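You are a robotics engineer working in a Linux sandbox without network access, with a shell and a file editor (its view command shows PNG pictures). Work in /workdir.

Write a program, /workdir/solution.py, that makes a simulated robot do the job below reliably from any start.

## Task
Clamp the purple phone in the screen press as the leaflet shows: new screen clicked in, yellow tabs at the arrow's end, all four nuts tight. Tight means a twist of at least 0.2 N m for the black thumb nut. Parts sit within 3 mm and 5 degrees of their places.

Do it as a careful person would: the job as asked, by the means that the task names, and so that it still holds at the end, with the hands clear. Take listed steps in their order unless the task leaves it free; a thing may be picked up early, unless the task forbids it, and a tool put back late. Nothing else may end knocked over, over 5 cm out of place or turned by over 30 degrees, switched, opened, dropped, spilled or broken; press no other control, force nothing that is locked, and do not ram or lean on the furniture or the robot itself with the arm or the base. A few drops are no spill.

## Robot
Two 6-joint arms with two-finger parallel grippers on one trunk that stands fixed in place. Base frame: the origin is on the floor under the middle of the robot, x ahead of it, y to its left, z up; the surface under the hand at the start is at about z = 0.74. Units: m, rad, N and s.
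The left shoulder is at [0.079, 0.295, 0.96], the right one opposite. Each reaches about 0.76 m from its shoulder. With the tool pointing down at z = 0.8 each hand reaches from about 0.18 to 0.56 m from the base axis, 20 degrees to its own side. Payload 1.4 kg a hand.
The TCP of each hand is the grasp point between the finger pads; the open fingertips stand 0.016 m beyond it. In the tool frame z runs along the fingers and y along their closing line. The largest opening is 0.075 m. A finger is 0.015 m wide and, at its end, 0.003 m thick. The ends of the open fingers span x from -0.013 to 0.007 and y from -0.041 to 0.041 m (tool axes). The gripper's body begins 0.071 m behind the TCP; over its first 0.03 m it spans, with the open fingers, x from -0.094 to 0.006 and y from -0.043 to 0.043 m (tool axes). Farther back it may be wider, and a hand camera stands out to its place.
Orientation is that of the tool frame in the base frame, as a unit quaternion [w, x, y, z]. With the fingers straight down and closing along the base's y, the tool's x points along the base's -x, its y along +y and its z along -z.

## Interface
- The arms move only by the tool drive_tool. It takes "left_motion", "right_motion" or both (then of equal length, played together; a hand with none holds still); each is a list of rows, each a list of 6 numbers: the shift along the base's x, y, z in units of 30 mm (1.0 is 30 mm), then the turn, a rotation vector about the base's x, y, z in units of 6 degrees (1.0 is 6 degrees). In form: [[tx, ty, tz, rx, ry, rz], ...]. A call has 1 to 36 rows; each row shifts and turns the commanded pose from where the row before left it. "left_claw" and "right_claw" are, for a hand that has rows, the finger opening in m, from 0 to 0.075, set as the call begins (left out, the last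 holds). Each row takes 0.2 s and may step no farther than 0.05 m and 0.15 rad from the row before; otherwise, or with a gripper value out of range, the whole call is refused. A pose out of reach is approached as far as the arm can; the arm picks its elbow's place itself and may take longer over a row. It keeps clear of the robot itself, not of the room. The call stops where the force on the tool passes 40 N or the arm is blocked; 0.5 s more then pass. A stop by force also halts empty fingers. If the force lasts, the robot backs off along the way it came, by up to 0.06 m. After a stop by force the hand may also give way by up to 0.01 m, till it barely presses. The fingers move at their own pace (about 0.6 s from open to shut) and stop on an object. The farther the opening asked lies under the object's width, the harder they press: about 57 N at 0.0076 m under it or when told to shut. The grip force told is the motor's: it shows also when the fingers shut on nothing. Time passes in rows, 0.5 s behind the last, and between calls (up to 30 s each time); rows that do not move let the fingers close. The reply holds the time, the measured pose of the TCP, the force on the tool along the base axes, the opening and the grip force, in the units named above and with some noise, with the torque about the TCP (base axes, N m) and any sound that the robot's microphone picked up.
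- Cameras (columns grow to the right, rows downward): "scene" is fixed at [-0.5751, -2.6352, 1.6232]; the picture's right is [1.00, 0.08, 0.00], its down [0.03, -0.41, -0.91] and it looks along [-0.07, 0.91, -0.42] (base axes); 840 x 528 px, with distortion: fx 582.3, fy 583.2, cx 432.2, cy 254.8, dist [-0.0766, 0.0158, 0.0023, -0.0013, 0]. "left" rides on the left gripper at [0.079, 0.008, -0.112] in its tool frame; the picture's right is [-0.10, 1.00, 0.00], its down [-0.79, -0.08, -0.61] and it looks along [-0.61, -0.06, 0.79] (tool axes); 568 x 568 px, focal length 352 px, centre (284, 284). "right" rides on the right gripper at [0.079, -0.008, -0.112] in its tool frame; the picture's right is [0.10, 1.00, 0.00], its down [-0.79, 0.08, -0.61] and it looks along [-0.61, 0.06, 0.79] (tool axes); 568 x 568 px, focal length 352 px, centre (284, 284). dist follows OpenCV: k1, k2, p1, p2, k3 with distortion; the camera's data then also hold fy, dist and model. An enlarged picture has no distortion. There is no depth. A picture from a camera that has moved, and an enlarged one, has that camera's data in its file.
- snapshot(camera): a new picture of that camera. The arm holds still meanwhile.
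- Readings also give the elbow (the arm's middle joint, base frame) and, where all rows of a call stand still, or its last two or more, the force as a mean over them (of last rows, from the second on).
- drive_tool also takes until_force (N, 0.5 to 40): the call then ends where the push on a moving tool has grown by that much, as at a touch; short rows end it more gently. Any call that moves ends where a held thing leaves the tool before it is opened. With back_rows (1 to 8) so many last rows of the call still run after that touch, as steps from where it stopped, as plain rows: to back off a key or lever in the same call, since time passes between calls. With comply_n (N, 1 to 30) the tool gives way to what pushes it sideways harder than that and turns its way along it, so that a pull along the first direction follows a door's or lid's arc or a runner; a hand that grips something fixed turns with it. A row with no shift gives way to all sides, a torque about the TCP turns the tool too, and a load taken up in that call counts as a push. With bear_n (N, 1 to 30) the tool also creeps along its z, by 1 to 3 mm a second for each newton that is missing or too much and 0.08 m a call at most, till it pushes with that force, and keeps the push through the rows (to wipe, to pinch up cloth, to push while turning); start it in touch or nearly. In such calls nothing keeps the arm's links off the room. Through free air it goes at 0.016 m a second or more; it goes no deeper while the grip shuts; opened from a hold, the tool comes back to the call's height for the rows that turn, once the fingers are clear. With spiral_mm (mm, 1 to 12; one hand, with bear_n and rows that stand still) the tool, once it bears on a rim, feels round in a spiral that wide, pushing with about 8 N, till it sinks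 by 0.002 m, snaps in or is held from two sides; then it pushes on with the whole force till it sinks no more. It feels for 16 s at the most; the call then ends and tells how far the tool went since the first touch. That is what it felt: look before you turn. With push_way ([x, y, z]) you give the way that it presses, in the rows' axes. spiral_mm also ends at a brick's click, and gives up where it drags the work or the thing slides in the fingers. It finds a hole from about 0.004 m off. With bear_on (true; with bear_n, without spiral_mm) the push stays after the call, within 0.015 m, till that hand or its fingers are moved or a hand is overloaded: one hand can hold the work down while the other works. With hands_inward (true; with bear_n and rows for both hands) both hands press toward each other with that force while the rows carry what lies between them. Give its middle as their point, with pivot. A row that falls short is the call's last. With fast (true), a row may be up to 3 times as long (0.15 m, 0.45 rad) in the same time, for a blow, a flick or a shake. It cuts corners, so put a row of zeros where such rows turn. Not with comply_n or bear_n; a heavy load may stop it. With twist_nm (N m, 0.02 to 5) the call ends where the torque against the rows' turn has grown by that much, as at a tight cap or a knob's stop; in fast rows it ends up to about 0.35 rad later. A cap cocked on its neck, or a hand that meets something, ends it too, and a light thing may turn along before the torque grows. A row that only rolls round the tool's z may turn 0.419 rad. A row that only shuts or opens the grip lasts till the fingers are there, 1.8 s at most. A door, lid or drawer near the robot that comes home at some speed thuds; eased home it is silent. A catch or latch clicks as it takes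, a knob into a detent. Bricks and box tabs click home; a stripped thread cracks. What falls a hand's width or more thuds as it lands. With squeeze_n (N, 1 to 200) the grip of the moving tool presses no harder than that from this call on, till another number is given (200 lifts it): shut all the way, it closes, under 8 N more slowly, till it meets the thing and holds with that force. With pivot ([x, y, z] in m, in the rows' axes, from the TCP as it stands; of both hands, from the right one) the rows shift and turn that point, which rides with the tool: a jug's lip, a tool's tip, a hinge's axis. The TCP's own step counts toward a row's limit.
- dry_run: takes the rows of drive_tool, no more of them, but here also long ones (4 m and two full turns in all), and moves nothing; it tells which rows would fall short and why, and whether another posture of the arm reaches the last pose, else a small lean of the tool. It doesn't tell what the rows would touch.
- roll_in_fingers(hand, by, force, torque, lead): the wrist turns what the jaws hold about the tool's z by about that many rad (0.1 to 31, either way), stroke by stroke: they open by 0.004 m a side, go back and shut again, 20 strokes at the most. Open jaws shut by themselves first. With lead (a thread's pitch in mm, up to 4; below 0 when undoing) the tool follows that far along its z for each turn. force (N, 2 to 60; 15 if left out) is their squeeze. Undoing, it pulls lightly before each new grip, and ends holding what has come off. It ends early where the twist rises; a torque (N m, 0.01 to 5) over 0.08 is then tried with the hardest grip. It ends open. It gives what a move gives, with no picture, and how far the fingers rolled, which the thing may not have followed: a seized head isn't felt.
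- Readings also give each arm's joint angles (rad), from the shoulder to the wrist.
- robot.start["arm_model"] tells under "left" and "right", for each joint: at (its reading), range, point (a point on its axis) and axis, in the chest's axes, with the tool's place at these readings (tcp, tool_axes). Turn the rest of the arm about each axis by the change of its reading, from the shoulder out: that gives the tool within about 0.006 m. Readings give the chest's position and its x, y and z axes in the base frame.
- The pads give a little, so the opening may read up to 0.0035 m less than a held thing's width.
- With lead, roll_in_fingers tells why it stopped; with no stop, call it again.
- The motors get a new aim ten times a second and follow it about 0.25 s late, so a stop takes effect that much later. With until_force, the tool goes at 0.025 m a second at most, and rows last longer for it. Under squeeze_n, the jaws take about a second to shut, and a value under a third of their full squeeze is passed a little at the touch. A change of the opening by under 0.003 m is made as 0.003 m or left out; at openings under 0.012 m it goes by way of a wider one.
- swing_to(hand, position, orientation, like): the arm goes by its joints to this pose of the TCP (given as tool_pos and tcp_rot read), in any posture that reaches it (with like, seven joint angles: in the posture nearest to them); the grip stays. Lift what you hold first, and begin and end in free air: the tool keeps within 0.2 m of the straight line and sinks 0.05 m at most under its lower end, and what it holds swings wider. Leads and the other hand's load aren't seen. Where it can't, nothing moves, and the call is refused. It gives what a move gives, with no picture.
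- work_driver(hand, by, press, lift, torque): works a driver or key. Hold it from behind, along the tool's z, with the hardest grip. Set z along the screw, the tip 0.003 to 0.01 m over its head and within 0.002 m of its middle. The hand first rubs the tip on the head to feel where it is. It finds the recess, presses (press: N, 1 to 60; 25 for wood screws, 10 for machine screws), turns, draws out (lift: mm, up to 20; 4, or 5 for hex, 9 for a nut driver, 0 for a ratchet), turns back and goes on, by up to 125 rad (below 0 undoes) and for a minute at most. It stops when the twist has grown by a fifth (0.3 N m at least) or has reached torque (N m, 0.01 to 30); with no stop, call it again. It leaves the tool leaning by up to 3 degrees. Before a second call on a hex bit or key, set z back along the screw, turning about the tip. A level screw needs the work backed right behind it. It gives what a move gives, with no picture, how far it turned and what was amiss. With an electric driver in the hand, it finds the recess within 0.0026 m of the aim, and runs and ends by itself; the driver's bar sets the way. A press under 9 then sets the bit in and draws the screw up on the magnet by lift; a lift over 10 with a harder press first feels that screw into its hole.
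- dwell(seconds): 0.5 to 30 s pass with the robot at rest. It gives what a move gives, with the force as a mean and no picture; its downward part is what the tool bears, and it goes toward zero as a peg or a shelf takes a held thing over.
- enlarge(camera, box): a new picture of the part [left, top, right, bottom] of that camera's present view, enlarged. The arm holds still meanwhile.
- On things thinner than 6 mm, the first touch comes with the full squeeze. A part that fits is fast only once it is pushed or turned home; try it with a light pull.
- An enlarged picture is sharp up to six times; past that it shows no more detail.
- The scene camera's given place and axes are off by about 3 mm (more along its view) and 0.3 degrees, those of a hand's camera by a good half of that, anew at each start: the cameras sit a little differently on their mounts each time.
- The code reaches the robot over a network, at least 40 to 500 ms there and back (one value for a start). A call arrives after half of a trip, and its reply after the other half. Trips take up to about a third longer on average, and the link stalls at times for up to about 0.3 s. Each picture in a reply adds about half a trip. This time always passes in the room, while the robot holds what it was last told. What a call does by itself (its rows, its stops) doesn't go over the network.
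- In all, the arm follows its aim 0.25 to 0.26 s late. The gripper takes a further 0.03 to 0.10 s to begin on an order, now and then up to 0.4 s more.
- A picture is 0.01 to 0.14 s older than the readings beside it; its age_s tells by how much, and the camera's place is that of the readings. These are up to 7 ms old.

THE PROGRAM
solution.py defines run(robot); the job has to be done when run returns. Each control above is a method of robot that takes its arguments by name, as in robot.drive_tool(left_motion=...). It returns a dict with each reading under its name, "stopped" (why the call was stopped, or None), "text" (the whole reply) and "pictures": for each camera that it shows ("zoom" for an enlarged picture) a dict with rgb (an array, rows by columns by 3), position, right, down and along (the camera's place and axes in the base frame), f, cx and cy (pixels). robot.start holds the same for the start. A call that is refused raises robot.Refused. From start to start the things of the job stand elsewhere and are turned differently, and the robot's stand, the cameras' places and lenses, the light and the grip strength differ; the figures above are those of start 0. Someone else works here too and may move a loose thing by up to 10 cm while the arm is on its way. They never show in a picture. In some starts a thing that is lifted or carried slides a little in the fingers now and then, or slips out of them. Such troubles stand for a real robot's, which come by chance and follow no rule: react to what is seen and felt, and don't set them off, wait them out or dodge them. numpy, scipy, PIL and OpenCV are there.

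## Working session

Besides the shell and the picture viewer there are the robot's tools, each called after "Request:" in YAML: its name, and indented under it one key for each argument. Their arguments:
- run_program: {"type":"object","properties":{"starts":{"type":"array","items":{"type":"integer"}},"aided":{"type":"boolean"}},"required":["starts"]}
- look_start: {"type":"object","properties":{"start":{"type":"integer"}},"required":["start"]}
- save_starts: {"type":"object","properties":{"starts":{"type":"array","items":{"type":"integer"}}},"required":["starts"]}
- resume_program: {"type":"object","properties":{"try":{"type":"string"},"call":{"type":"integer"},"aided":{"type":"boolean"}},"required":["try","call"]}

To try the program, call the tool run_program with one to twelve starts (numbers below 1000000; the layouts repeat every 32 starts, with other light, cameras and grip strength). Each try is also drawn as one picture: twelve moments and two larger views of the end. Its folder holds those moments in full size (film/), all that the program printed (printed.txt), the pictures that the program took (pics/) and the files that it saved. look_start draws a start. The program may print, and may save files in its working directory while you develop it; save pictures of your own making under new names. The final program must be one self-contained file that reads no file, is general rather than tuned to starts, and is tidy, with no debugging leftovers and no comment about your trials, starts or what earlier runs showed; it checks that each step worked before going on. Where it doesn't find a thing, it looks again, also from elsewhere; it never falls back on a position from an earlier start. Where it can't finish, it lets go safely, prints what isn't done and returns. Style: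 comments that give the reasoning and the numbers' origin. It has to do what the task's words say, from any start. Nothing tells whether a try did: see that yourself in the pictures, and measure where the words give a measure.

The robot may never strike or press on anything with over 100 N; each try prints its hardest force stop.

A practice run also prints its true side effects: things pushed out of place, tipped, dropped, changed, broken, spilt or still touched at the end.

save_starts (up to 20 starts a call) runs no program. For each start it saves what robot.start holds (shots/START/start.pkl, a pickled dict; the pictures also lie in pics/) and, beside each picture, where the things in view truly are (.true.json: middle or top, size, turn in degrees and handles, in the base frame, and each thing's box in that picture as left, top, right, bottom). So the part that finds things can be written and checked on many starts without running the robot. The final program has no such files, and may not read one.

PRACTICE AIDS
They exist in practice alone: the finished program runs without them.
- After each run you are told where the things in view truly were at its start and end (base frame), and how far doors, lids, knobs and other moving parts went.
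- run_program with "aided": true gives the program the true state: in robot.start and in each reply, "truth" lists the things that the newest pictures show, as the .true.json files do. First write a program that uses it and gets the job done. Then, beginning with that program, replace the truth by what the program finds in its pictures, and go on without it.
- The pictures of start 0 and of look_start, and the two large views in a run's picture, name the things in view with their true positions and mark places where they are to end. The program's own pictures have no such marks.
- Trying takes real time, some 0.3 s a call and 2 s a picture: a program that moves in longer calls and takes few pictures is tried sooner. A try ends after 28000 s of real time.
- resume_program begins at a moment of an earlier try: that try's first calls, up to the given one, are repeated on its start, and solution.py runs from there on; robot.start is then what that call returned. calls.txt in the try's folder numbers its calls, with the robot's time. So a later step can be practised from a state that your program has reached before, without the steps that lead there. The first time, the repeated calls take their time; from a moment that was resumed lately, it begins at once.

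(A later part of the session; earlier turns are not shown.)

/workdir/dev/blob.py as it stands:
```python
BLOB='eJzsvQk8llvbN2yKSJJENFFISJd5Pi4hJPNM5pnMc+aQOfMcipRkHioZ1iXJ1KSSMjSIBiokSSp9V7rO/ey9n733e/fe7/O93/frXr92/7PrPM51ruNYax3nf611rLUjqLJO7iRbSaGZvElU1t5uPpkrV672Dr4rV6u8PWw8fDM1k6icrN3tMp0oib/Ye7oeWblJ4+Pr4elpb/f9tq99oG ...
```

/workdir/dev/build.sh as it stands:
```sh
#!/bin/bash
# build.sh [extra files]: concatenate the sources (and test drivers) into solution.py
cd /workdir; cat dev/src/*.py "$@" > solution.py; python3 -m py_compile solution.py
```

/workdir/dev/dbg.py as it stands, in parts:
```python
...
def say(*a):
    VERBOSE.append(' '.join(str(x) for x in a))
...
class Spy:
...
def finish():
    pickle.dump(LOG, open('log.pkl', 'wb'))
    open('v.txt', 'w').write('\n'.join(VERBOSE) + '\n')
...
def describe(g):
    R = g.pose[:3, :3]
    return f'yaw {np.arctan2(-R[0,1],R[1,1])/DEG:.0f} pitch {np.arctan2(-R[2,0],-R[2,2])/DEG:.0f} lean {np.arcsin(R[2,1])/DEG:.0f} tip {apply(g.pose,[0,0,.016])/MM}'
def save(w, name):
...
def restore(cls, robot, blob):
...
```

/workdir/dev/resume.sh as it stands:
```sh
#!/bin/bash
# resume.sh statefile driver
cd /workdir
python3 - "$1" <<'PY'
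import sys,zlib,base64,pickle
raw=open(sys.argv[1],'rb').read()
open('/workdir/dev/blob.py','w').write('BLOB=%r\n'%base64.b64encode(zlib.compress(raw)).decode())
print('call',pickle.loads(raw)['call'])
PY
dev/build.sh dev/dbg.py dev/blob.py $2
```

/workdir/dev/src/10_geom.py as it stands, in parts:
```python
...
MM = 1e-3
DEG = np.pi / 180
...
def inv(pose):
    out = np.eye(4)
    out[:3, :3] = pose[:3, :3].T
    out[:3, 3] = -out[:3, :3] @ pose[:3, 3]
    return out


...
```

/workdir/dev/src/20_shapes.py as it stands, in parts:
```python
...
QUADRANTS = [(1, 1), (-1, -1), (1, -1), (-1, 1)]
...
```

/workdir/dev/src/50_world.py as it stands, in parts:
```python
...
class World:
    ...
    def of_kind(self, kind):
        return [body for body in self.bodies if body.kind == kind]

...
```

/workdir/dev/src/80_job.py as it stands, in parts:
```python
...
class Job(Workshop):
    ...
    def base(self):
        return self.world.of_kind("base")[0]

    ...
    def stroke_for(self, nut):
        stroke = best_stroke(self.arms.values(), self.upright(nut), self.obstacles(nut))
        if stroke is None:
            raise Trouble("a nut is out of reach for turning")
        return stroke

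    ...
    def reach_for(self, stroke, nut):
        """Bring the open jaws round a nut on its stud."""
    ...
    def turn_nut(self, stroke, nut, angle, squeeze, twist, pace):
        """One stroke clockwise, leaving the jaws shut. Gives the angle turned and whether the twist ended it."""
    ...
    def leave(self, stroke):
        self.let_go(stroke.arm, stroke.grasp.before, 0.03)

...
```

```bash
cd /workdir/dev; cat src/70_hands.py
```

```text
# ---------------------------------------------------------------- looking, taking and putting down

PARKED = {hand: shift(0.27, 0.43 * side, 0.98) @ pointing(0.4 * side, 0.1) for hand, side in SIDE.items()}
# Points that the survey looks at: depth behind the table's near edge, y, and a turn of the hand in degrees.
# The right hand begins where it sees the base, which ties its errors to those of the left one.
SURVEY = {"left": [(0.15, 0.47, -10), (0.27, 0.44, 0), (0.24, 0.26, 0), (0.22, 0.10, 15), (0.11, 0.15, 0), (0.13, 0.32, 30)],
          "right": [(0.22, 0.10, -10), (0.28, -0.05, -15), (0.26, -0.21, 0), (0.12, -0.24, 0), (0.11, -0.02, -20),
                    (0.19, -0.10, 25)]}
COUNTS = {"base": 1, "stop": 2, "phone": 1, "screen": 1, "pad": 1, "plate": 1, "bar": 2, "nut": 4}
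# How far a thing may lie from where it was gripped (tool axes), and from where it was let go.
HOLD_SIGMA = np.r_[np.array([2.5, 0.7, 1.5]) * MM, np.array([0.7, 3, 0.7]) * DEG]
SLIP_SIGMA = np.r_[np.array([8, 0.5, 6]) * MM, np.array([0.5, 12, 0.5]) * DEG]
LET_GO = np.r_[np.array([2.5, 2.5, 2.0]) * MM, np.array([2, 2, 3]) * DEG]
CREEP = np.r_[np.array([0.3, 0.3, 0.02]) * MM, np.array([0.01, 0.01, 0.15]) * DEG]


class Lost(Trouble):
    """A thing is not where the map has it."""

    def __init__(self, body):
        super().__init__(f"lost sight of the {body.kind}")
        self.body = body


def misfit(body, pose):
    """How far the body's corners are, at most, beside and above their places at this pose."""
    if body.kind == "nut":
        points = np.array([[0, 0, 0], [0, 0, 0.006]])
    else:
        points = np.vstack([piece.points for piece in body.pieces])
    error = apply(body.pose, points) - apply(pose, points)
    return np.hypot(error[:, 0], error[:, 1]).max(), error[:, 2].max()


class Workshop:
    """Both arms and the map: finds things, and carries them from one pose to another."""

    def __init__(self, robot):
        self.robot, self.world, self.free = robot, World(), FreeSpace()
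        self.arms = {hand: Arm(robot, hand, self.world) for hand in SIDE}
        self.parked = set()
        self.sightings = {}
        self.edge = np.mean([near_edge(arm.view_of(robot.start["pictures"][hand])) for hand, arm in self.arms.items()])

    # -- moving about

    def obstacles(self, without=None):
        """All solids on the map. The leaflet leans back from at least 25 mm behind the farthest thing before it."""
        bodies = [body for body in self.world.bodies if body is not without]
        out = [solid for body in bodies for solid in solids(body.pieces, body.pose)]
        for base in self.world.of_kind("base"):
            before = [solid[3][0] for body in self.world.bodies for solid in solids(body.pieces, body.pose)
                      if abs(body.pose[1, 3] - base.pose[1, 3]) < 0.3]
            out += solids(SHAPES["leaflet"], shift(max(before) + 0.025, base.pose[1, 3], TABLE))
        return out

    def use(self, hand):
        """Hand the table to one arm; the other waits aside."""
        for other, arm in self.arms.items():
            if other != hand and other not in self.parked:
                self.travel(arm, PARKED[other])
                self.parked.add(other)
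        self.parked.discard(hand)
        return self.arms[hand]

    def lifted_clear(self, arm, pose, obstacles, opening):
        """How far a pose has to be raised for the hand and its load to pass 18 mm clear of everything."""
        for height in np.arange(0, 0.2, 0.008):
            moving = solids(hand_shape(opening), raised(pose, height))
            if arm.held:
                moving += solids(arm.held.pieces, raised(pose, height) @ arm.in_hand)
            if min(solid[2][2] for solid in moving) > TABLE + 0.035 and gap(moving, obstacles, 0.018) >= 0.018:
                break
        return height

    def travel(self, arm, pose, opening=None):
        """Up, across by the joints (which keeps them in range) and down. A load is carried low, so that
        it comes to no harm if it slips."""
        obstacles, start = self.obstacles(arm.held), arm.truly(arm.aim)
        width = round(max(arm.width, opening or 0), 3)
        first, last = arm.joints_for(start), arm.joints_for(pose)
        count = int(max(np.max(np.abs(last - first) / [0.06, 0.06, 0.08, 0.11, 0.11, 0.11]), 2)) + 1
        path = [arm.truly(forward(arm.hand, first + (last - first) * k / count)) for k in range(count + 1)]
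        floor = np.array([step[2, 3] + self.lifted_clear(arm, step, obstacles, width) for step in path])
        # The arm lags and cuts corners, so each height also holds for the steps beside it.
        floor = np.max([floor, np.r_[floor[1:], floor[-1]], np.r_[floor[0], floor[:-1]]], axis=0)
        path = [arm.within_reach(raised(step, z - step[2, 3])) for step, z in zip(path, floor)]
        if path[0][2, 3] > start[2, 3] + 0.012:
            arm.require(arm.glide(path[0], 0.015))
        aims = [arm.aim_for(step) for step in path[1:]]
        arm.require(arm.drive(aims, opening))
        if norm(between(path[-1], pose)) > 0.002:
            arm.require(arm.glide(pose, 0.012))

    def viewpoint(self, arm, point, distance=0.24, turn=0.0):
        """A pose from which the point shows in the clear part of the picture, above the fingers."""
        heading = np.arctan2(*(point - swivel_axis(arm.hand))[1::-1]) + turn
        eye = arm.mount @ shift(0, -0.3 * distance, 0.95 * distance)
        tried = [shift(*point) @ pointing(heading, pitch * DEG) @ shift(*-eye[:3, 3])
                 for pitch in (0, 5, -5, 10, -10, 15, 20, 25, 30)]
        return next((pose for pose in tried if arm.room_at(pose) > 0.06), max(tried, key=arm.room_at))

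    def nearer(self, point):
        return self.use(min(SIDE, key=lambda hand: norm(point - swivel_axis(hand))))

    # -- the survey

    def calibrate_mount(self, arm):
        """The fingertips are where the tool frame says, so their picture tells where the camera sits."""
        steps = []
        for opening, radius in ((0.03, 0.035), (OPEN, 0.055)):
            arm.grip(opening, rows=4)
            view = arm.look(apply(arm.tool, [0, 0, 0.005]), radius)
            fingers = Body("fingers", view.tool, view.fingers)
            fit(view, [fingers], spread(np.full(3, 2 * MM), np.full(3, 0.1 * DEG), FIXED), reaches=(16, 10, 5, 3))
            if fingers.merit > 0:
                steps.append(between(np.eye(4), inv(fingers.pose) @ view.tool))
        if steps:
            arm.mount = moved(np.eye(4), np.mean(steps, axis=0)) @ arm.mount
        return len(steps) == 2

    def survey_pictures(self, jitter=0.0):
        """Pictures of the whole table, each with the arm's reply at the time."""
        shots = []
        for hand, postures in SURVEY.items():
            arm = self.use(hand)
            for depth, y, turn in postures:
                point = np.array([self.edge + depth + jitter / 20, y, TABLE])
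                self.travel(arm, self.viewpoint(arm, point, 0.35, turn * DEG + jitter), OPEN)
                view = arm.look()
                shots.append((arm, arm.reply, view))
                if not arm.calibrated and light_behind_fingers(view):
                    arm.calibrated = self.calibrate_mount(arm)
            if not arm.calibrated:
                arm.calibrated = self.calibrate_mount(arm)
        return shots

    def replay(self, shots):
        """Go through stored pictures as if the arms stood there again."""
        for arm, reply, view in shots:
            present, arm.reply = arm.reply, reply
            self.world.forget(arm, 0.0)
            view.tool, view.mount = arm.tool, arm.mount
            yield arm, view
            arm.reply = present
            self.world.forget(arm, 0.0)

    def map_things(self, shots, kinds):
        """Enter things of these kinds. Where there are too many, those seen most often are kept."""
        for stage in (SINGLE + ("bar", "stop"), ("plate", "nut")):
            for arm, view in self.replay(shots):
                self.free.add(view)
                seen = []
                for group in (SINGLE, ("bar", "stop", "plate")):
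                    seen += register(self.world, arm, view, [kind for kind in group if kind in stage and kind in kinds])
                if "nut" in stage and "nut" in kinds:
                    seen += register_nuts(self.world, view)
                for body in seen:
                    self.sightings[body] = self.sightings.get(body, 0) + body.support
        for kind in kinds:
            ranked = sorted(self.world.of_kind(kind), key=lambda body: -self.sightings.get(body, 0))
            for rank, body in enumerate(ranked):
                if rank >= COUNTS[kind] or body not in self.sightings:
                    self.world.bodies.remove(body)

    def missing(self):
        return [kind for kind, count in COUNTS.items() if len(self.world.of_kind(kind)) < count]

    def survey(self):
        shots = self.survey_pictures()
        # A first pass takes out the degrees by which the arms are off; the map is made in a second.
        for arm, view in self.replay(shots):
            register(self.world, arm, view, SINGLE)
        self.world.bodies.clear()
        for arm in self.arms.values():
            self.world.enter(arm, ERROR_SIGMA)
        self.map_things(shots, COUNTS)

    def search(self, kinds):
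        """Look for missing things again, each time from other places."""
        for jitter in (0.35, -0.35, 0.7):
            if any(kind in self.missing() for kind in kinds):
                self.map_things(self.survey_pictures(jitter), self.missing())
        lost = [kind for kind in kinds if kind in self.missing()]
        if lost:
            raise Trouble("cannot find: " + ", ".join(lost))

    # -- single pictures

    def check_hold(self, arm, view):
        """Measure how the held thing lies in the fingers. Edges of things close by mislead the fit, so
        once there is a measure, it stands until another fits clearly better."""
        body, axes = arm.held, np.kron(np.eye(2), view.tool[:3, :3])
        tried = []
        for sigma, reaches, bonus in ((FIXED, (2.5,), 0.1 if arm.hold_seen else -0.05),
                                      (HOLD_SIGMA, (8, 4, 2.5), 0), (SLIP_SIGMA, (30, 16, 8, 4, 2.5), -0.05)):
            covariance = spread(sigma, FIXED)
            covariance[:6, :6] = axes @ covariance[:6, :6] @ axes.T
            body.pose = view.tool @ arm.in_hand
            fit(view, [body], covariance, self.world.bodies, np.array(reaches) * max(1, view.f / 600))
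            tried.append((body.merit + bonus, body.support, body.pose))
            if tried[-1][0] > 0.42:
                break
        _, body.support, body.pose = max(tried, key=lambda item: item[0])
        if body.support > 0.55:
            arm.in_hand, arm.hold_seen = inv(view.tool) @ body.pose, True
        body.pose = view.tool @ arm.in_hand
        return body.support > 0.45

    def glance(self, arm):
        """Take a picture and fit what lies round the hand; gives the bodies that were found."""
        view = arm.look()
        if arm.held:
            self.check_hold(arm, view)
        bodies = [body for body in self.world.bodies if body is not arm.held and (body.on or body.kind != "nut")
                  and norm((body.pose - view.tool)[:2, 3]) < (0.03 if body.kind == "nut" else 0.25)]
        for body in bodies:
            if body.kind != "nut":
                self.world.blur(body, CREEP / 2 if body.on else CREEP)
        return self.world.observe(arm, view, bodies)

    def sight_nut(self, arm, nut):
        """See in an enlarged picture how a nut lies."""
        centre = apply(nut.pose, [0, 0, 0.01])
        view = arm.look(centre, 0.04)
        spots = [(norm((place - centre)[:2]), patch) for place, patch in dark_spots(view)]
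        fitted = [fit_nut(view, patch, [body for body in self.world.bodies if body is not nut])
                  for distance, patch in spots if distance < 0.025]
        best = max(fitted, key=lambda body: body.merit, default=None)
        if best is None or best.merit < 0:
            return False
        # The nut is round, so its frame is kept turned as it was.
        change = between(best.pose, nut.pose)[3:] @ best.pose[:3, 2]
        nut.pose, nut.support = best.pose @ rot_z(change), best.support
        return True

    def sight(self, arm, body, doubt):
        """Find a body where the map has it, give or take doubt (m)."""
        self.world.blur(body, np.r_[doubt, doubt, 0, 0, 0, doubt * 15])
        found = self.glance(arm)
        return self.sight_nut(arm, body) if body.kind == "nut" else body in found

    # -- taking and putting down

    def take(self, arm, body, grasp):
        """Pick a body up. False, with nothing touched, if it doesn't lie as the plan had it."""
        planned, opening = body.pose, grasp.before
        top = max(solid[3][2] for solid in solids(body.pieces, body.pose))
        above = top + 0.006 - apply(planned @ grasp.approach, [0, 0, FINGERTIP * MM])[2]
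        self.travel(arm, arm.within_reach(raised(planned @ grasp.approach, above + 0.035)), opening)
        for doubt, height in ((0.004, above), (0.001, 0.0)):
            if not self.sight(arm, body, doubt):
                raise Lost(body)
            change = between(planned, body.pose)
            if norm(change[:3]) > 0.012 or norm(change[3:]) > 12 * DEG:
                return False
            arm.settle(raised(body.pose @ grasp.approach, height))
        arm.grip(0.0, GRIPS[body.kind][0], rows=1)
        if abs(arm.width - grasp.width + 0.001) > 0.004:
            self.let_go(arm, opening)
            raise Lost(body)
        # The jaws have centred the thing and turned it square to themselves.
        lying = inv(arm.tool) @ body.pose
        arm.held, arm.hold_seen = body, False
        arm.in_hand = shift(*(lying - inv(grasp.approach))[:3, 3] * [1, 0, 1]) @ inv(grasp.pose)
        arm.require(arm.glide(raised(arm.truly(arm.aim), 0.02), 0.005))
        self.glance(arm)
        return True

    def let_go(self, arm, opening, lift=0.03):
        body, arm.held = arm.held, None
        arm.grip(opening, rows=3)
        arm.aim = arm.reading
        arm.glide(arm.within_reach(raised(arm.tool, lift)), 0.006)
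        if body:
            self.world.enter(body, LET_GO)

    def align(self, arm, goal, within):
        """Bring the held thing to goal(), going by pictures of it and of what lies under it."""
        for _ in range(5):
            pose = goal() @ inv(arm.in_hand)
            if arm.room_at(pose) < -0.01 or not arm.settle(pose):
                return False
            self.glance(arm)
            if misfit(arm.held, goal())[0] < within:
                return True
        return misfit(arm.held, goal())[0] < 2 * within

    def hover(self, arm, pose):
        self.travel(arm, arm.within_reach(raised(pose @ inv(arm.in_hand), 0.015)))
        self.glance(arm)

    def put(self, arm, target, entries, within):
        """Lower the held thing to target(), lining it up at each of these heights over it."""
        for _ in range(3):
            self.hover(arm, raised(target(), entries[0]))
            if all(self.align(arm, lambda: raised(target(), entry), within) for entry in entries):
                arm.drive(arm.shaken(arm.line(raised(target(), 0.0005) @ inv(arm.in_hand), 0.003)))
                self.glance(arm)
                if misfit(arm.held, target())[1] < 0.004:
                    return True
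        return False
```

```bash
cd /workdir/dev; cat src/30_vision.py src/55_find.py src/57_map.py
```

```text
# ---------------------------------------------------------------- fitting shapes to a picture

def nominal_mount(hand):
    """The hand camera in the tool frame (x right, y down, z along its view), from the robot's data."""
    s = SIDE[hand]
    mount = shift(0.079, 0.0078 * s, -0.1123)
    mount[:3, :3] = Rotation.from_matrix([[-0.0973 * s, -0.7870, -0.6092],
                                          [0.9953, -0.0769 * s, -0.0595 * s],
                                          [0.0, -0.6120, 0.7908]]).as_matrix()
    return mount


def soft(x):
    return 0.5 + 0.5 * np.tanh(x)


def membership(rgb, colour):
    """How far (0 to 1) white-balanced pixels have the colour; ratios, so that shade doesn't count."""
    r, g, b = rgb[..., 0], rgb[..., 1], rgb[..., 2]
    level = np.maximum(np.maximum(r, g), b) + 12
    if colour == "blue":
        return soft(((b - np.maximum(r, 0.5 * (r + g))) / level - 0.25) / 0.15) * soft((b - g) / level / 0.1 + 0.5)
    if colour == "red":
        return soft(((r - np.maximum(g, b)) / level - 0.25) / 0.15)
    if colour == "yellow":
        return soft(((np.minimum(r, g) - b) / level - 0.27) / 0.12)
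    if colour == "unpurple":
        return -membership(rgb, "purple")
    if colour == "purple":
        return soft(((np.minimum(r, b) - g) / level - 0.06) / 0.06)
    green = soft(((g - 0.5 * (r + b)) / level - 0.09) / 0.06) * soft((g - r) / level / 0.05 - 1)
    if colour == "green":
        return green
    if colour == "grey":
        return 1 - green
    if colour == "steel":
        return np.log(rgb.min(-1) + 8) / 1.5
    brightness = np.log(rgb.mean(-1) + 8) / 1.5
    if colour == "silver":
        # The plate is a few per cent bluer than the white rests.
        return brightness + 4 * np.clip((b - g) / level, -0.1, 0.07)
    return -brightness


class Body:
    """A shape at a pose."""

    def __init__(self, kind, pose, pieces=None):
        self.kind, self.pose = kind, pose
        self.pieces = pieces or SHAPES[kind]
        self.support = 0.0   # share of the visible outline that the last fit found
        self.samples = 0
        self.ends_known = kind not in TWO_WAY
        self.on = None       # the body that it is seated on

    @property
    def merit(self):
        """Above zero where the last fit found the body: half of its outline, and enough of that."""
        return self.support - 0.5 if self.samples >= 12 else -1.0


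class View:
    """One hand-camera picture, with the tool pose it is believed to be taken from."""

    def __init__(self, picture, tool, mount, fingers, gain=(1.0, 1.0, 1.0)):
        self.rgb = picture["rgb"].astype(np.float32) * np.float32(gain)
        self.f = picture["f"]
        self.centre = np.array([picture["cx"], picture["cy"]]) - 0.5
        self.size = np.array(self.rgb.shape[1::-1])
        self.tool, self.mount, self.fingers = tool, mount, fingers[:-1]

    @property
    def camera(self):
        return self.tool @ self.mount

    def project(self, points):
        local = apply(inv(self.camera), points)
        return self.centre + self.f * local[..., :2] / np.maximum(local[..., 2:], 0.005)

    def rays(self, pixels):
        local = np.concatenate([(pixels - self.centre) / self.f, np.ones_like(pixels[..., :1])], -1)
        return local @ self.camera[:3, :3].T

    def on_level(self, pixels, z):
        rays, eye = self.rays(np.asarray(pixels, float)), self.camera[:3, 3]
        return eye + rays * ((z - eye[2]) / np.minimum(rays[..., 2:], -1e-3))

    def sees(self, pixels, border=0):
        return np.all((pixels >= border) & (pixels < self.size - 1 - border), axis=-1)

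    def silhouette(self, pieces, pose):
        mask = np.zeros(self.rgb.shape[:2], np.uint8)
        for piece in pieces:
            if not piece.mark:
                hull = cv2.convexHull(np.clip(self.project(apply(pose, piece.points)), -9e3, 9e3).astype(np.float32))
                cv2.fillConvexPoly(mask, (hull * 8).astype(np.int32), 1, shift=3)
        return mask


def ray_entry(planes, eye, rays, margin=0.0):
    """Where (in units of the rays) they enter a convex solid, or infinity where they miss it."""
    along = rays @ planes[:, :3].T
    along = np.where(np.abs(along) < 1e-12, 1e-12, along)
    t = -(planes[:, :3] @ eye + planes[:, 3] - margin) / along
    enter, leave = np.where(along < 0, t, -9e9).max(1), np.where(along > 0, t, 9e9).min(1)
    return np.where((enter < leave) & (leave > 0), enter, np.inf)


def outline(view, body, scene, spacing=5.0):
    """Points (body frame) on the body's visible outlines, their outward picture normals and pieces."""
    eye = view.camera[:3, 3]
    points, normals, owners = [], [], []
    for index, piece in enumerate(body.pieces):
        world = apply(body.pose, piece.points)
        if piece.colour is None or apply(inv(view.camera), world)[:, 2].min() < 0.02:
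            continue
        sight = eye - world[0]
        if piece.mark and piece.mark * sight @ body.pose[:3, 2] < 0.2 * norm(sight):
            continue
        pixels = view.project(world)
        order = cv2.convexHull(pixels.astype(np.float32), returnPoints=False)[:, 0]
        order = np.r_[order, order[0]]
        sides = np.diff(pixels[order], axis=0)
        lengths = np.maximum(np.hypot(*sides.T), 1e-6)
        ends = np.r_[0, np.cumsum(lengths)]
        at = np.arange(0.5, ends[-1] / spacing) * spacing
        side = np.clip(np.searchsorted(ends, at) - 1, 0, len(sides) - 1)
        part = ((at - ends[side]) / lengths[side])[:, None]
        points.append(piece.points[order[side]] * (1 - part) + piece.points[order[side + 1]] * part)
        normals.append(sides[side][:, ::-1] * [1, -1] / lengths[side, None])
        owners.append(np.full(len(at), index))
    if not points:
        return np.zeros((0, 3)), np.zeros((0, 2)), np.zeros(0, int)
    points, normals, owners = np.vstack(points), np.vstack(normals), np.concatenate(owners)
    world = apply(body.pose, points)
    pixels = view.project(world)
    keep = view.sees(pixels, 4)
    points, normals, owners, world, pixels = (a[keep] for a in (points, normals, owners, world, pixels))
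    colours = np.array([piece.colour or "" for piece in body.pieces])[owners]
    solid = np.array([not piece.mark for piece in body.pieces])[owners]
    beside = view.rays(pixels + 2 * normals)
    keep = np.ones(len(points), bool)
    others = [other for other in scene if other is not body]
    if body.kind != "fingers":
        others.append(Body("fingers", view.tool, view.fingers))
    for other in [body] + others:
        back = inv(other.pose)
        local_eye, sight, past = apply(back, eye), (world - eye) @ back[:3, :3].T, beside @ back[:3, :3].T
        # Things that are known less exactly than the body's own pieces hide a little more.
        margin = 0.0 if other is body else 0.8 * MM
        for index, piece in enumerate(other.pieces):
            if piece.mark or not may_overlap(view, other, piece, pixels):
                continue
            foreign = ~((other is body) & (owners == index))
            keep &= ~(foreign & (ray_entry(piece.planes, local_eye, sight, margin) < 0.995))
            alike = foreign & solid & (colours == piece.colour)
            if alike.any():
                keep &= ~(alike & np.isfinite(ray_entry(piece.planes, local_eye, past, margin)))
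    return points[keep], normals[keep], owners[keep]


def may_overlap(view, body, piece, pixels):
    if not len(pixels):
        return False
    corners = view.project(apply(body.pose, piece.points))
    return np.all(corners.min(0) < pixels.max(0) + 20) and np.all(corners.max(0) > pixels.min(0) - 20)


def find_edges(view, pixels, normals, colours, reach):
    """For each outline point, the offset (px) to the edge where its colour ends, and the edge's strength."""
    steps = np.arange(-reach - 4, reach + 4.1, 0.5)
    profile = 0
    for aside in (-1.2, 0, 1.2):
        grid = (pixels + aside * normals[:, ::-1] * [1, -1])[:, None] + steps[:, None] * normals[:, None]
        profile = profile + cv2.remap(view.rgb, grid.astype(np.float32), None, cv2.INTER_LINEAR,
                                      borderMode=cv2.BORDER_REPLICATE) / 3
    inside = np.zeros(profile.shape[:2])
    for colour in set(colours):
        inside[colours == colour] = membership(profile[colours == colour], colour)
    drop = -gaussian_filter1d(inside, 1.6, axis=1, order=1, mode="nearest") * 5
    score = drop * (1 - 0.5 * (steps / reach) ** 2) * (np.abs(steps) <= reach)
    best = np.clip(score.argmax(1), 8, len(steps) - 9)
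    rows = np.arange(len(best))[:, None]
    # Ratios shift an edge towards its darker side; the plain colour step close by has no such bias.
    near = best[:, None] + np.arange(-3, 4)
    change = profile[rows[:, 0], best + 4] - profile[rows[:, 0], best - 4]
    slope = np.einsum("nkc,nc->nk", gaussian_filter1d(profile, 1.4, axis=1, order=1)[rows, near], change)
    peak = np.clip(slope.argmax(1), 1, 5)
    left, mid, right = (slope[rows[:, 0], peak + k] for k in (-1, 0, 1))
    fine = np.clip(0.5 * (left - right) / np.minimum(left - 2 * mid + right, -1e-6), -1, 1)
    return steps[best] + 0.5 * (peak - 3 + fine), drop[rows[:, 0], best]


def measure(view, body, scene, reach):
    points, normals, owners = outline(view, body, scene)
    if len(points) < 6:
        return None
    pixels = view.project(apply(body.pose, points))
    offsets, strength = find_edges(view, pixels, normals, np.array([body.pieces[i].colour for i in owners]), reach)
    return points, normals, pixels + offsets[:, None] * normals, np.clip((strength - 0.03) / 0.08, 0, 1), owners


def residuals(view, body, found):
    """Distances (px) of the outline from the found edges, and how they change with each point's place."""
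    points, normals, targets = found[:3]
    world = apply(body.pose, points)
    local = apply(inv(view.camera), world)
    gradient = np.c_[normals, -(normals * local[:, :2]).sum(1) / local[:, 2]] * view.f / local[:, 2:]
    return ((view.project(world) - targets) * normals).sum(1), gradient @ view.camera[:3, :3].T, world


def spread(*sigmas):
    return np.diag(np.concatenate(sigmas) ** 2)


def fit(view, bodies, covariance, scene=(), reaches=(10, 5, 2.5), guesses=None):
    """Move the bodies and the tool till the outlines lie on the picture's edges.

    covariance is the prior for their steps (the tool's last); the posterior is returned.
    guesses gives some bodies a pose to start the search from."""
    scene = list(bodies) + [other for other in scene if other not in bodies]
    prior, size = np.linalg.inv(covariance), len(covariance)
    first = [body.pose for body in bodies] + [view.tool]
    for body in bodies:
        body.pose = (guesses or {}).get(body, body.pose)
    for reach in reaches:
        found = [measure(view, body, scene, reach) for body in bodies]
        for scale in (0.6 * reach, 0.4 * reach, 0.3 * reach, 0.25 * reach):
            now = [body.pose for body in bodies] + [view.tool]
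            matrix = prior.copy()
            vector = -prior @ np.concatenate([between(a, b) for a, b in zip(first, now)])
            for k, (body, edges) in enumerate(zip(bodies, found)):
                if edges is None:
                    continue
                error, gradient, world = residuals(view, body, edges)
                jacobian = np.zeros((len(error), size))
                jacobian[:, 6 * k:6 * k + 6] = np.c_[gradient, np.cross(world - body.pose[:3, 3], gradient)]
                jacobian[:, -6:] = -np.c_[gradient, np.cross(world - view.tool[:3, 3], gradient)]
                # Neighbouring points share their errors, so each counts as if it were good to 1 px only.
                weight = edges[3] / (1 + (error / scale) ** 2) ** 2 / max(1.0, scale)
                matrix += jacobian.T @ (weight[:, None] * jacobian)
                vector -= jacobian.T @ (weight * error)
            step = np.linalg.solve(matrix, vector).reshape(-1, 6)
            for body, change in zip(bodies, step):
                body.pose = moved(body.pose, change)
            view.tool = moved(view.tool, step[-1])
    for body, edges in zip(bodies, found):
        body.samples, body.support = 0, 0.0
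        if edges is not None:
            close = np.abs(residuals(view, body, edges)[0]) < max(1.0, view.f / 700)
            body.samples, body.support = len(close), float(np.mean(close * edges[3]))
    return np.linalg.inv(matrix)


# ---------------------------------------------------------------- finding things anywhere in a picture

MAT = np.array([112.0, 157.0, 140.0])   # the green mat's colour where the rests come out neutral
REST_TOP, RAIL_TOP = 5.0, 12.0
# For each kind: the colour of its patch, and the height (mm) at which it lies at first.
LOOKS = {"base": ("red", 0), "phone": ("purple", RAIL_TOP), "screen": ("dark", RAIL_TOP), "pad": ("yellow", RAIL_TOP),
         "bar": ("red", RAIL_TOP), "stop": ("blue", 0), "plate": ("silver", RAIL_TOP)}


def white_balance(rgb, last):
    mat = membership(rgb.astype(np.float32), "green") > 0.7
    return MAT / np.median(rgb[mat], axis=0) if mat.sum() > 8000 else last


def work_area(view):
    """Pixels that show the table within the arms' reach and are clear of the hand."""
    grid = np.stack(np.meshgrid(*map(np.arange, view.size)), -1)
    ground = view.on_level(grid, TABLE)
    hand = cv2.dilate(view.silhouette(view.fingers, view.tool), np.ones((3, 3)), iterations=int(view.f / 90))
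    return (ground[..., 0] > 0.13) & (ground[..., 0] < 0.76) & (np.abs(ground[..., 1]) < 0.72) & (hand == 0)


def patches(view, colour, area):
    """The filled patches of a colour, as masks."""
    smooth = cv2.GaussianBlur(view.rgb, (0, 0), 1.2 if colour == "silver" else 0.7)
    top, tint = smooth.max(-1), (smooth[..., 2] - smooth[..., 1]) / (smooth.max(-1) + 12)
    if colour == "silver":
        masks = [(tint > least) & (tint < 0.15) & (top > 150) for least in (0.005, 0.02, 0.035)]
    elif colour == "dark":
        masks = [(top < most) & (top - smooth.min(-1) < 30) for most in (75, 105)]
    else:
        masks = [membership(smooth, colour) > 0.5]
    for mask in masks:
        mask = cv2.morphologyEx((mask & area).astype(np.uint8), cv2.MORPH_CLOSE, np.ones((3, 3)),
                                iterations=3 if colour in ("purple", "red") else 1)
        for contour in cv2.findContours(mask, cv2.RETR_EXTERNAL, cv2.CHAIN_APPROX_SIMPLE)[0]:
            if colour != "blue":
                contour = cv2.convexHull(contour)
            if cv2.contourArea(contour) > 120:
                patch = cv2.drawContours(np.zeros_like(mask), [contour], -1, 1, -1)
                # Only the phone is a ring of its colour; inside it are a dark and a pale part.
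                if colour == "purple" or mask[patch > 0].mean() > 0.75:
                    yield patch


def middle(mask):
    moments = cv2.moments(mask, True)
    return np.array([moments["m10"], moments["m01"]]) / max(moments["m00"], 1)


def lay_on(view, patch, pieces, pose):
    """Slide a pose along the table till its silhouette lies on the patch; gives their overlap too."""
    z = apply(pose, pieces[0].points)[:, 2].mean()
    aim = view.on_level(middle(patch), z)
    pose = shift(*(aim - apply(pose, pieces[0].points).mean(0))) @ pose
    mask = view.silhouette(pieces, pose)
    if mask.any():
        pose = shift(*(aim - view.on_level(middle(mask), z))) @ pose
        mask = view.silhouette(pieces, pose)
    return cv2.countNonZero(mask & patch) / cv2.countNonZero(mask | patch), pose


def yellow_end(view, body):
    """How yellow the place of the body's tab or arrow is, less the place it would have if turned round."""
    mark = next(piece for piece in body.pieces if piece.mark and piece.colour == "yellow")
    inner = mark.points.mean(0) + 0.4 * (mark.points - mark.points.mean(0))
    shades = []
    for pose in (body.pose, body.pose @ rot_z(np.pi)):
        pixels = view.project(apply(pose, inner))
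        u, v = np.rint(pixels[view.sees(pixels)]).astype(int).T
        shades.append(membership(view.rgb[v, u], "yellow").sum() / len(inner))
    return shades[0] - shades[1]


def detect(view, kind, tool_covariance, area, height=None):
    """Bodies of a kind that the picture shows, placed as seen from the tool's believed pose."""
    colour = LOOKS[kind][0]
    z = TABLE + (LOOKS[kind][1] if height is None else height) * MM
    pieces = SHAPES[kind][:3 if kind == "stop" else 1]
    length = np.ptp(pieces[0].points, axis=0).max()
    tool, found = view.tool, []
    if kind in ("screen", "plate"):
        # The open phone is dark inside and has a pale frame.
        for patch in patches(view, "purple", area):
            area = area & (patch == 0) if patch.sum() > 1500 else area
    for patch in patches(view, colour, area):
        rim = view.on_level(cv2.findContours(patch, cv2.RETR_EXTERNAL, cv2.CHAIN_APPROX_SIMPLE)[0][0][:, 0], z + 0.01)
        _, sides, angle = cv2.minAreaRect((rim[:, :2] / MM).astype(np.float32))
        if not 0.75 < max(sides) * MM / length < 1.6:
            continue
        along = (angle + 90 * (sides[1] > sides[0])) * DEG
        turns = np.arange(0, 360, 10) if kind == "stop" else (-8, -4, 0, 4, 8)
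        tried = sorted((lay_on(view, patch, pieces, flat(0, 0, z, along + turn * DEG)) for turn in turns),
                       key=lambda item: -item[0])
        # A stop seen from its back looks much like one turned round, so both ways are fitted.
        tried = tried[:1] + [item for item in tried if item[1][:3, 0] @ tried[0][1][:3, 0] < -0.8][:1]
        fitted = []
        for overlap, pose in tried:
            if overlap > 0.62:
                body = Body(kind, pose)
                covariance = spread([0.02, 0.02, 0.001], np.array([0.3, 0.3, 15]) * DEG, np.zeros(6))
                covariance[6:, 6:] = tool_covariance + 1e-10 * np.eye(6)
                fit(view, [body], covariance, reaches=(8, 5, 3, 2.5))
                body.pose, view.tool = tool @ inv(view.tool) @ body.pose, tool
                fitted.append(body)
        body = max(fitted, key=lambda body: body.merit, default=None)
        if body is None or body.merit < 0.1 or any(norm((body.pose - old.pose)[:2, 3]) < 0.015 for old in found):
            continue
        shape = view.silhouette(pieces, body.pose)
        if area[shape > 0].mean() < 0.85 or not view.sees(view.project(apply(body.pose, pieces[0].points)), -8).all():
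            continue
        if kind in ("base", "phone", "screen"):
            vote = yellow_end(view, body)
            body.ends_known = abs(vote) > 0.4
            body.pose = body.pose @ rot_z(np.pi * (vote < 0))
        found.append(body)
    return found


def dark_spots(view):
    """Dark patches of a nut's size, with their places."""
    for patch in patches(view, "dark", work_area(view)):
        rim = view.on_level(cv2.findContours(patch, cv2.RETR_EXTERNAL, cv2.CHAIN_APPROX_SIMPLE)[0][0][:, 0], TABLE + 0.013)
        sides = cv2.minAreaRect((rim[:, :2] / MM).astype(np.float32))[1]
        if min(sides) > 15 and 23 < max(sides) < 42:
            yield view.on_level(middle(patch), TABLE + 0.013), patch


def nut_poses(ground):
    """The ways a nut can lie: upright, upside down, on its rim, and leaning on collar and rim or on an edge."""
    ways = [(0, 0), (180, 0)] + list(product((25, 45, 68, 90), range(0, 360, 20)))
    for tilt, heading in ways:
        pose = rot_z(heading * DEG) @ rot_y(tilt * DEG)
        low = min(apply(pose, piece.points)[:, 2].min() for piece in SHAPES["nut"])
        yield raised(pose, ground - low)


def fit_nut(view, patch, scene):
    """The nut that explains a dark patch best; upright unless another way fits clearly better."""
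    around = cv2.dilate(patch, np.ones((3, 3)), iterations=int(view.f / 60)) > patch
    on_mat = membership(view.rgb[around], "green").mean() > 0.3
    ground = TABLE + (0 if on_mat else REST_TOP * MM)
    laid = [lay_on(view, patch, SHAPES["nut"][:2], pose) for pose in nut_poses(ground)]
    tool, fitted = view.tool, []
    for index, (_, pose) in enumerate(laid[:2] + sorted(laid[2:], key=lambda item: -item[0])[:4]):
        nut = Body("nut", pose)
        sigma = np.array([5, 5, 1.0 if index < 2 else 2.5]) * MM, np.array([1, 1, 0.1] if index < 2 else [12, 12, 12]) * DEG
        fit(view, [nut], spread(*sigma, FIXED), scene, np.array([5, 3, 2]) * view.f / 500)
        view.tool = tool
        if index >= 2 and tilt_of(nut.pose) < 12 * DEG:
            continue
        fitted.append((nut.merit + (0.08 if index == 0 else 0), nut))
    return max(fitted, key=lambda item: item[0])[1]


# A thing that lies level on a known surface: its place and turn are open, the rest is all but known.
LYING = np.r_[0.05, 0.05, 0.3 * MM, np.array([0.15, 0.15, 20]) * DEG]
SINGLE = ("base", "phone", "screen", "pad")
# Sightings nearer than this (m) are of the same thing; the bars lie only 55 mm apart.
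SAME = {"bar": 0.027, "stop": 0.04}


def levelled(pose, height):
    return flat(pose[0, 3], pose[1, 3], TABLE + height * MM, yaw_of(pose))


def turned_like(seen, pose):
    """Where a picture doesn't tell the two ends apart, they are taken to lie as in pose."""
    return seen.pose @ rot_z(np.pi * (not seen.ends_known and seen.pose[:3, 0] @ pose[:3, 0] < 0))


def register(world, arm, view, kinds):
    """Put what a survey picture shows of these kinds on the map, or improve what is on it."""
    view.tool = arm.tool
    area, guesses = work_area(view), {}
    for kind in kinds:
        for seen in detect(view, kind, world.tool_covariance(arm), area):
            known = [body for body in world.of_kind(kind) if norm((body.pose - seen.pose)[:2, 3]) < SAME.get(kind, 0.06)
                     and turned_like(seen, body.pose)[:3, 0] @ body.pose[:3, 0] > 0.9]
            if not known and (seen.ends_known or kind in TWO_WAY):
                known = [Body(kind, levelled(seen.pose, LOOKS[kind][1]))]
                world.enter(known[0], LYING)
            if known:
                guesses[known[0]] = turned_like(seen, known[0].pose)
    return world.observe(arm, view, list(guesses), (4, 3, 2.5), guesses)


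def register_nuts(world, view):
    """Put the dark spots that could be nuts on the map; how each one lies is seen later, from close by."""
    seen = []
    for place, patch in dark_spots(view):
        known = [body for body in world.of_kind("nut") if norm(body.pose[:2, 3] - place[:2]) < 0.02]
        nut = known[0] if known else Body("nut", flat(*place[:2], TABLE, 0))
        others = [solid for body in world.bodies if body.kind != "nut" for solid in solids(body.pieces, body.pose)]
        if nut in seen or gap(solids(nut.pieces, raised(nut.pose, 0.005)), others, 0.001) < -0.006:
            continue
        if not known:
            world.enter(nut, LYING)
        nut.support = fit_nut(view, patch, world.bodies).support
        seen.append(nut)
    return seen


def light_behind_fingers(view):
    """Whether the black fingertips stand out all round."""
    tips = view.silhouette(view.fingers[::4], view.tool)
    hand = cv2.dilate(view.silhouette(view.fingers, view.tool), np.ones((3, 3)), iterations=6)
    behind = cv2.dilate(tips, np.ones((3, 3)), iterations=25) > hand
    return np.mean(view.rgb[behind].mean(-1) < 105) < 0.02


def near_edge(view):
    """x of the table's near edge; where the mat fills the picture to its top, it is a little nearer still."""
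    rows, columns = np.nonzero((membership(view.rgb, "green") > 0.8) & (view.rgb[..., 1] > 110))
    x = np.percentile(view.on_level(np.c_[columns, rows], TABLE)[:, 0], 1)
    return x - (0.035 if np.mean(rows < 5) > 0.005 else 0.005)
```

```bash
cd /workdir/dev; cat > d9.py <<'EOF'
def run(robot):
    w=restore(Job,Spy(robot),BLOB)
    try:
        nuts=w.world.of_kind('nut')
        loc=lambda n:(inv(w.base.pose)@n.pose)[:2,3]
        nuts=[next(n for n in nuts if (np.sign(loc(n))==q).all()) for q in QUADRANTS]
        strokes={n:w.stroke_for(n) for n in nuts}
        for n,k in strokes.items(): say('stroke',n.pose[:3,3]/MM,k.arm.hand,describe(k.grasp),(k.first-k.last)/DEG)
        for r in range(7):
            tight=0
            for nut in nuts:
                k=strokes[nut]
                w.reach_for(k,nut)
                turned,stopped=w.turn_nut(k,nut,min(k.first-k.last,110*DEG),50,0.25,0.06)
                say('turn text',k.arm.reply['text'].split('\n')[0][:200], k.arm.reply['stopped'])
                w.leave(k); tight+=stopped
            save(w,'round%d'%r)
            if tight==4: break
    except Exception: traceback.print_exc()
    finish()
EOF
./resume.sh runs/024_start0/down.state dev/d9.py
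```

```text
call 755
```

Request:
resume_program:
  try: "024_start0"
  call: 755

```text
start 0: the program ran to its end; ended at 2350 s after 213 calls; force stops 0; side effects: none; picture: runs/025_start0/film.png
truly, at the start (base frame, m): screen press base middle [0.524, 0.173, 0.775], turned -76.0 degrees; purple phone middle [0.328, 0.431, 0.756], turned -87.0 degrees; yellow cushion pad middle [0.508, 0.441, 0.756], turned -87.0 degrees; pressure plate middle [0.558, -0.112, 0.757], turned -96.0 degrees; blue end stop middle [0.381, 0.167, 0.753], turned -36.0 degrees; red clamp bar middle [0.484, -0.105, 0.757], turned -96.0 degrees; blue end stop middle [0.292, 0.186, 0.753], turned 172.0 degrees; red clamp bar middle [0.429, -0.099, 0.757], turned -96.0 degrees; new black screen middle [0.418, 0.436, 0.753], turned -87.0 degrees; black thumb nut middle [0.363, 0.092, 0.748], turned 56.0 degrees; black thumb nut middle [0.295, -0.012, 0.748], turned -76.0 degrees; black thumb nut middle [0.366, -0.12, 0.753], turned -96.0 degrees; black thumb nut middle [0.278, -0.194, 0.748], turned 166.0 degrees; clamp rest middle [0.469, -0.103, 0.746], turned -96.0 degrees; phone rest middle [0.418, 0.436, 0.746], turned -87.0 degrees; leaflet middle [0.753, 0.231, 0.873], turned -89.0 degrees
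truly, at the end (base frame, m): screen press base middle [0.524, 0.173, 0.775], turned -77.0 degrees; pressure plate middle [0.523, 0.172, 0.783], turned -77.0 degrees; blue end stop middle [0.54, 0.106, 0.769], turned -76.0 degrees; red clamp bar middle [0.534, 0.139, 0.793], turned 14.0 degrees; blue end stop middle [0.508, 0.24, 0.769], turned 103.0 degrees; red clamp bar middle [0.517, 0.208, 0.793], turned 14.0 degrees; black thumb nut middle [0.578, 0.149, 0.807], turned 102.0 degrees; black thumb nut middle [0.561, 0.219, 0.807], turned 149.0 degrees; black thumb nut middle [0.471, 0.197, 0.807], turned 51.0 degrees; leaflet middle [0.753, 0.231, 0.873], turned -89.0 degrees; phone rest middle [0.418, 0.436, 0.746], turned -87.0 degrees; clamp rest middle [0.469, -0.103, 0.746], turned -96.0 degrees; screw stand middle [0.538, -0.54, 0.746], turned -90.0 degrees; knurled thumb screw middle [0.458, -0.685, 0.783], turned -90.0 degrees; yellow rear shell middle [0.458, -0.74, 0.771], turned -90.0 degrees; rugged cellphone middle [0.458, -0.74, 0.766], turned -90.0 degrees
```

```bash
cd /workdir/runs/025_start0; grep -E "^(plan|sits|click|put|take|  call|turn|stroke|==|  nut)" v.txt | cut -c1-260; cat printed.txt | head -20; ls
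```

```text
stroke [584.6 134.  798.9] left yaw -0 pitch 40 lean 0 tip [2.1 0.  6.2] 139.99999999999994
stroke [480.6 186.7 799.5] left yaw -0 pitch -0 lean 0 tip [-2.   0.   4.8] 199.99999999999997
stroke [495.  115.8 799.2] left yaw -0 pitch -0 lean 0 tip [-2.   0.   4.8] 200.00000000000003
stroke [571.  204.7 799.3] left yaw -0 pitch 20 lean 0 tip [0.3 0.  5.2] 160.00000000000003
turn 0 h -0.13 sup 0.98 asked 110 got (np.float64(1.9212337709733784), False) T [0.28, -0.22, 0.03] F [-11.6   1.4   4.8] w 0.0243 t 1836.8
turn text time_s: 1836.8 None
turn 3 h 0.47 sup 0.81 asked 110 got (np.float64(1.9072443073863892), False) T [0.02, -0.28, 0.06] F [-9.4  2.4 -1.5] w 0.0241 t 1864.3
turn text time_s: 1864.3 None
turn 1 h 0.07 sup 0.83 asked 110 got (np.float64(1.9065745240672314), False) T [0.05, 0.05, 0.07] F [ 6.5 -2.6  2.7] w 0.0243 t 1888.0
turn text time_s: 1888.0 None
turn 2 h 0.16 sup 0.94 asked 110 got (np.float64(1.9137772708651717), False) T [0.08, -0.25, 0.05] F [-10.8   0.6  -0.4] w 0.0247 t 1923.0
turn text time_s: 1923.0 None
== saved round0 at call 798
turn 0 h -0.54 sup 0.98 asked 110 got (np.float64(1.9154237555876885), False) T [-0.01, -0.04, 0.1] F [-8.4 -1.   0.4] w 0.0248 t 1949.6
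turn text time_s: 1949.6 None
turn 3 h 0.16 sup 0.93 asked 110 got (np.float64(1.9052861322145094), False) T [0.16, 0.04, 0.07] F [ 6.7 -2.   2.9] w 0.0247 t 1985.8
turn text time_s: 1985.8 None
turn 1 h -0.29 sup 0.90 asked 110 got (np.float64(1.8963783335474353), False) T [-0.14, -0.15, 0.09] F [-8.2  3.1  1.3] w 0.0247 t 2012.4
turn text time_s: 2012.4 None
turn 2 h -0.20 sup 0.94 asked 110 got (np.float64(1.907932157394482), False) T [0.04, 0.22, 0.14] F [ 9.  -1.   3.2] w 0.0247 t 2038.6
turn text time_s: 2038.6 None
== saved round1 at call 841
  call 852 drive_tool stopped stopped in row 20 (left hand): the torque grew by the amount asked; the commanded pose is now the measured one ['heard: pop']
turn 0 h -0.70 sup 0.97 asked 110 got (np.float64(1.0732666719707844), True) T [0.1, 0.0, -0.11] F [-4.7  1.1  0.2] w 0.0245 t 2072.4
turn text time_s: 2072.4 stopped in row 20 (left hand): the torque grew by the amount asked; the commanded pose is now the measured one
  call 853 drive_tool stopped None ['heard: snap']
turn 3 h -0.19 sup 0.92 asked 110 got (np.float64(1.9002463388063608), False) T [0.04, 0.03, 0.07] F [ 6.7 -2.   1. ] w 0.0247 t 2098.8
turn text time_s: 2098.8 None
  call 871 drive_tool stopped None ['heard: pop']
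turn 1 h -0.58 sup 0.87 asked 110 got (np.float64(1.876527894865864), False) T [-0.18, 0.15, 0.23] F [ 8.8 -1.9  5.4] w 0.0245 t 2129.5
turn text time_s: 2129.5 None
turn 2 h -0.46 sup 0.94 asked 110 got (np.float64(1.905870891506404), False) T [0.03, 0.3, 0.07] F [ 7.8 -0.7  2.7] w 0.0245 t 2155.9
turn text time_s: 2155.9 None
== saved round2 at call 884
  call 892 drive_tool stopped stopped in row 6 (left hand): the torque grew by the amount asked; the commanded pose is now the measured one []
turn 0 h -0.68 sup 0.97 asked 110 got (np.float64(0.3220197040184213), True) T [-0.08, -0.23, -0.11] F [-6.5  2.8  0.3] w 0.0245 t 2178.2
turn text time_s: 2178.2 stopped in row 6 (left hand): the torque grew by the amount asked; the commanded pose is now the measured one
turn 3 h -0.48 sup 0.88 asked 110 got (np.float64(1.908993254942466), False) T [0.11, -0.21, 0.1] F [-2.3 -0.3  0.5] w 0.0243 t 2205.7
turn text time_s: 2205.7 None
  call 913 drive_tool stopped stopped in row 3 (left hand): the torque grew by the amount asked; the commanded pose is now the measured one []
turn 1 h -0.59 sup 0.84 asked 110 got (np.float64(0.029662585563694943), True) T [0.1, 0.1, -0.14] F [ 5.1 -1.2  0.7] w 0.0248 t 2226.4
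turn text time_s: 2226.4 stopped in row 3 (left hand): the torque grew by the amount asked; the commanded pose is now the measured one
turn 2 h -0.74 sup 0.94 asked 110 got (np.float64(1.903829835101953), False) T [-0.03, -0.08, 0.12] F [-7.4  0.4  0. ] w 0.0247 t 2252.7
turn text time_s: 2252.7 None
== saved round3 at call 925
  call 936 drive_tool stopped stopped in row 5 (left hand): the torque grew by the amount asked; the commanded pose is now the measured one []
turn 0 h -0.65 sup 0.92 asked 110 got (np.float64(0.19749211003739142), True) T [-0.11, -0.16, -0.24] F [-6.7  4.4  0.1] w 0.0248 t 2283.5
turn text time_s: 2283.5 stopped in row 5 (left hand): the torque grew by the amount asked; the commanded pose is now the measured one
  call 946 drive_tool stopped stopped in row 11 (left hand): the torque grew by the amount asked; the commanded pose is now the measured one ['heard: snap']
turn 3 h -0.55 sup 0.91 asked 110 got (np.float64(0.5555607675191592), True) T [0.16, 0.18, -0.12] F [ 6.3 -0.7  2.2] w 0.0247 t 2306.4
turn text time_s: 2306.4 stopped in row 11 (left hand): the torque grew by the amount asked; the commanded pose is now the measured one
  call 956 drive_tool stopped stopped in row 3 (left hand): the torque grew by the amount asked; the commanded pose is now the measured one []
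turn 1 h -0.59 sup 0.82 asked 110 got (np.float64(0.024331971984243528), True) T [0.19, 0.11, -0.15] F [ 6.3 -1.3  0.7] w 0.0247 t 2324.9
turn text time_s: 2324.9 stopped in row 3 (left hand): the torque grew by the amount asked; the commanded pose is now the measured one
  call 962 drive_tool stopped None ['heard: pop']
  call 966 drive_tool stopped stopped in row 9 (left hand): the torque grew by the amount asked; the commanded pose is now the measured one []
turn 2 h -0.78 sup 0.93 asked 110 got (np.float64(0.40523209253762693), True) T [0.18, 0.13, -0.1] F [-7.7  1.6 -0.1] w 0.0245 t 2346.4
turn text time_s: 2346.4 stopped in row 9 (left hand): the torque grew by the amount asked; the commanded pose is now the measured one
== saved round4 at call 968
calls.txt
film
film.png
log.pkl
pics
printed.txt
round0.state
round1.state
round2.state
round3.state
round4.state
solution.py
v.txt
```

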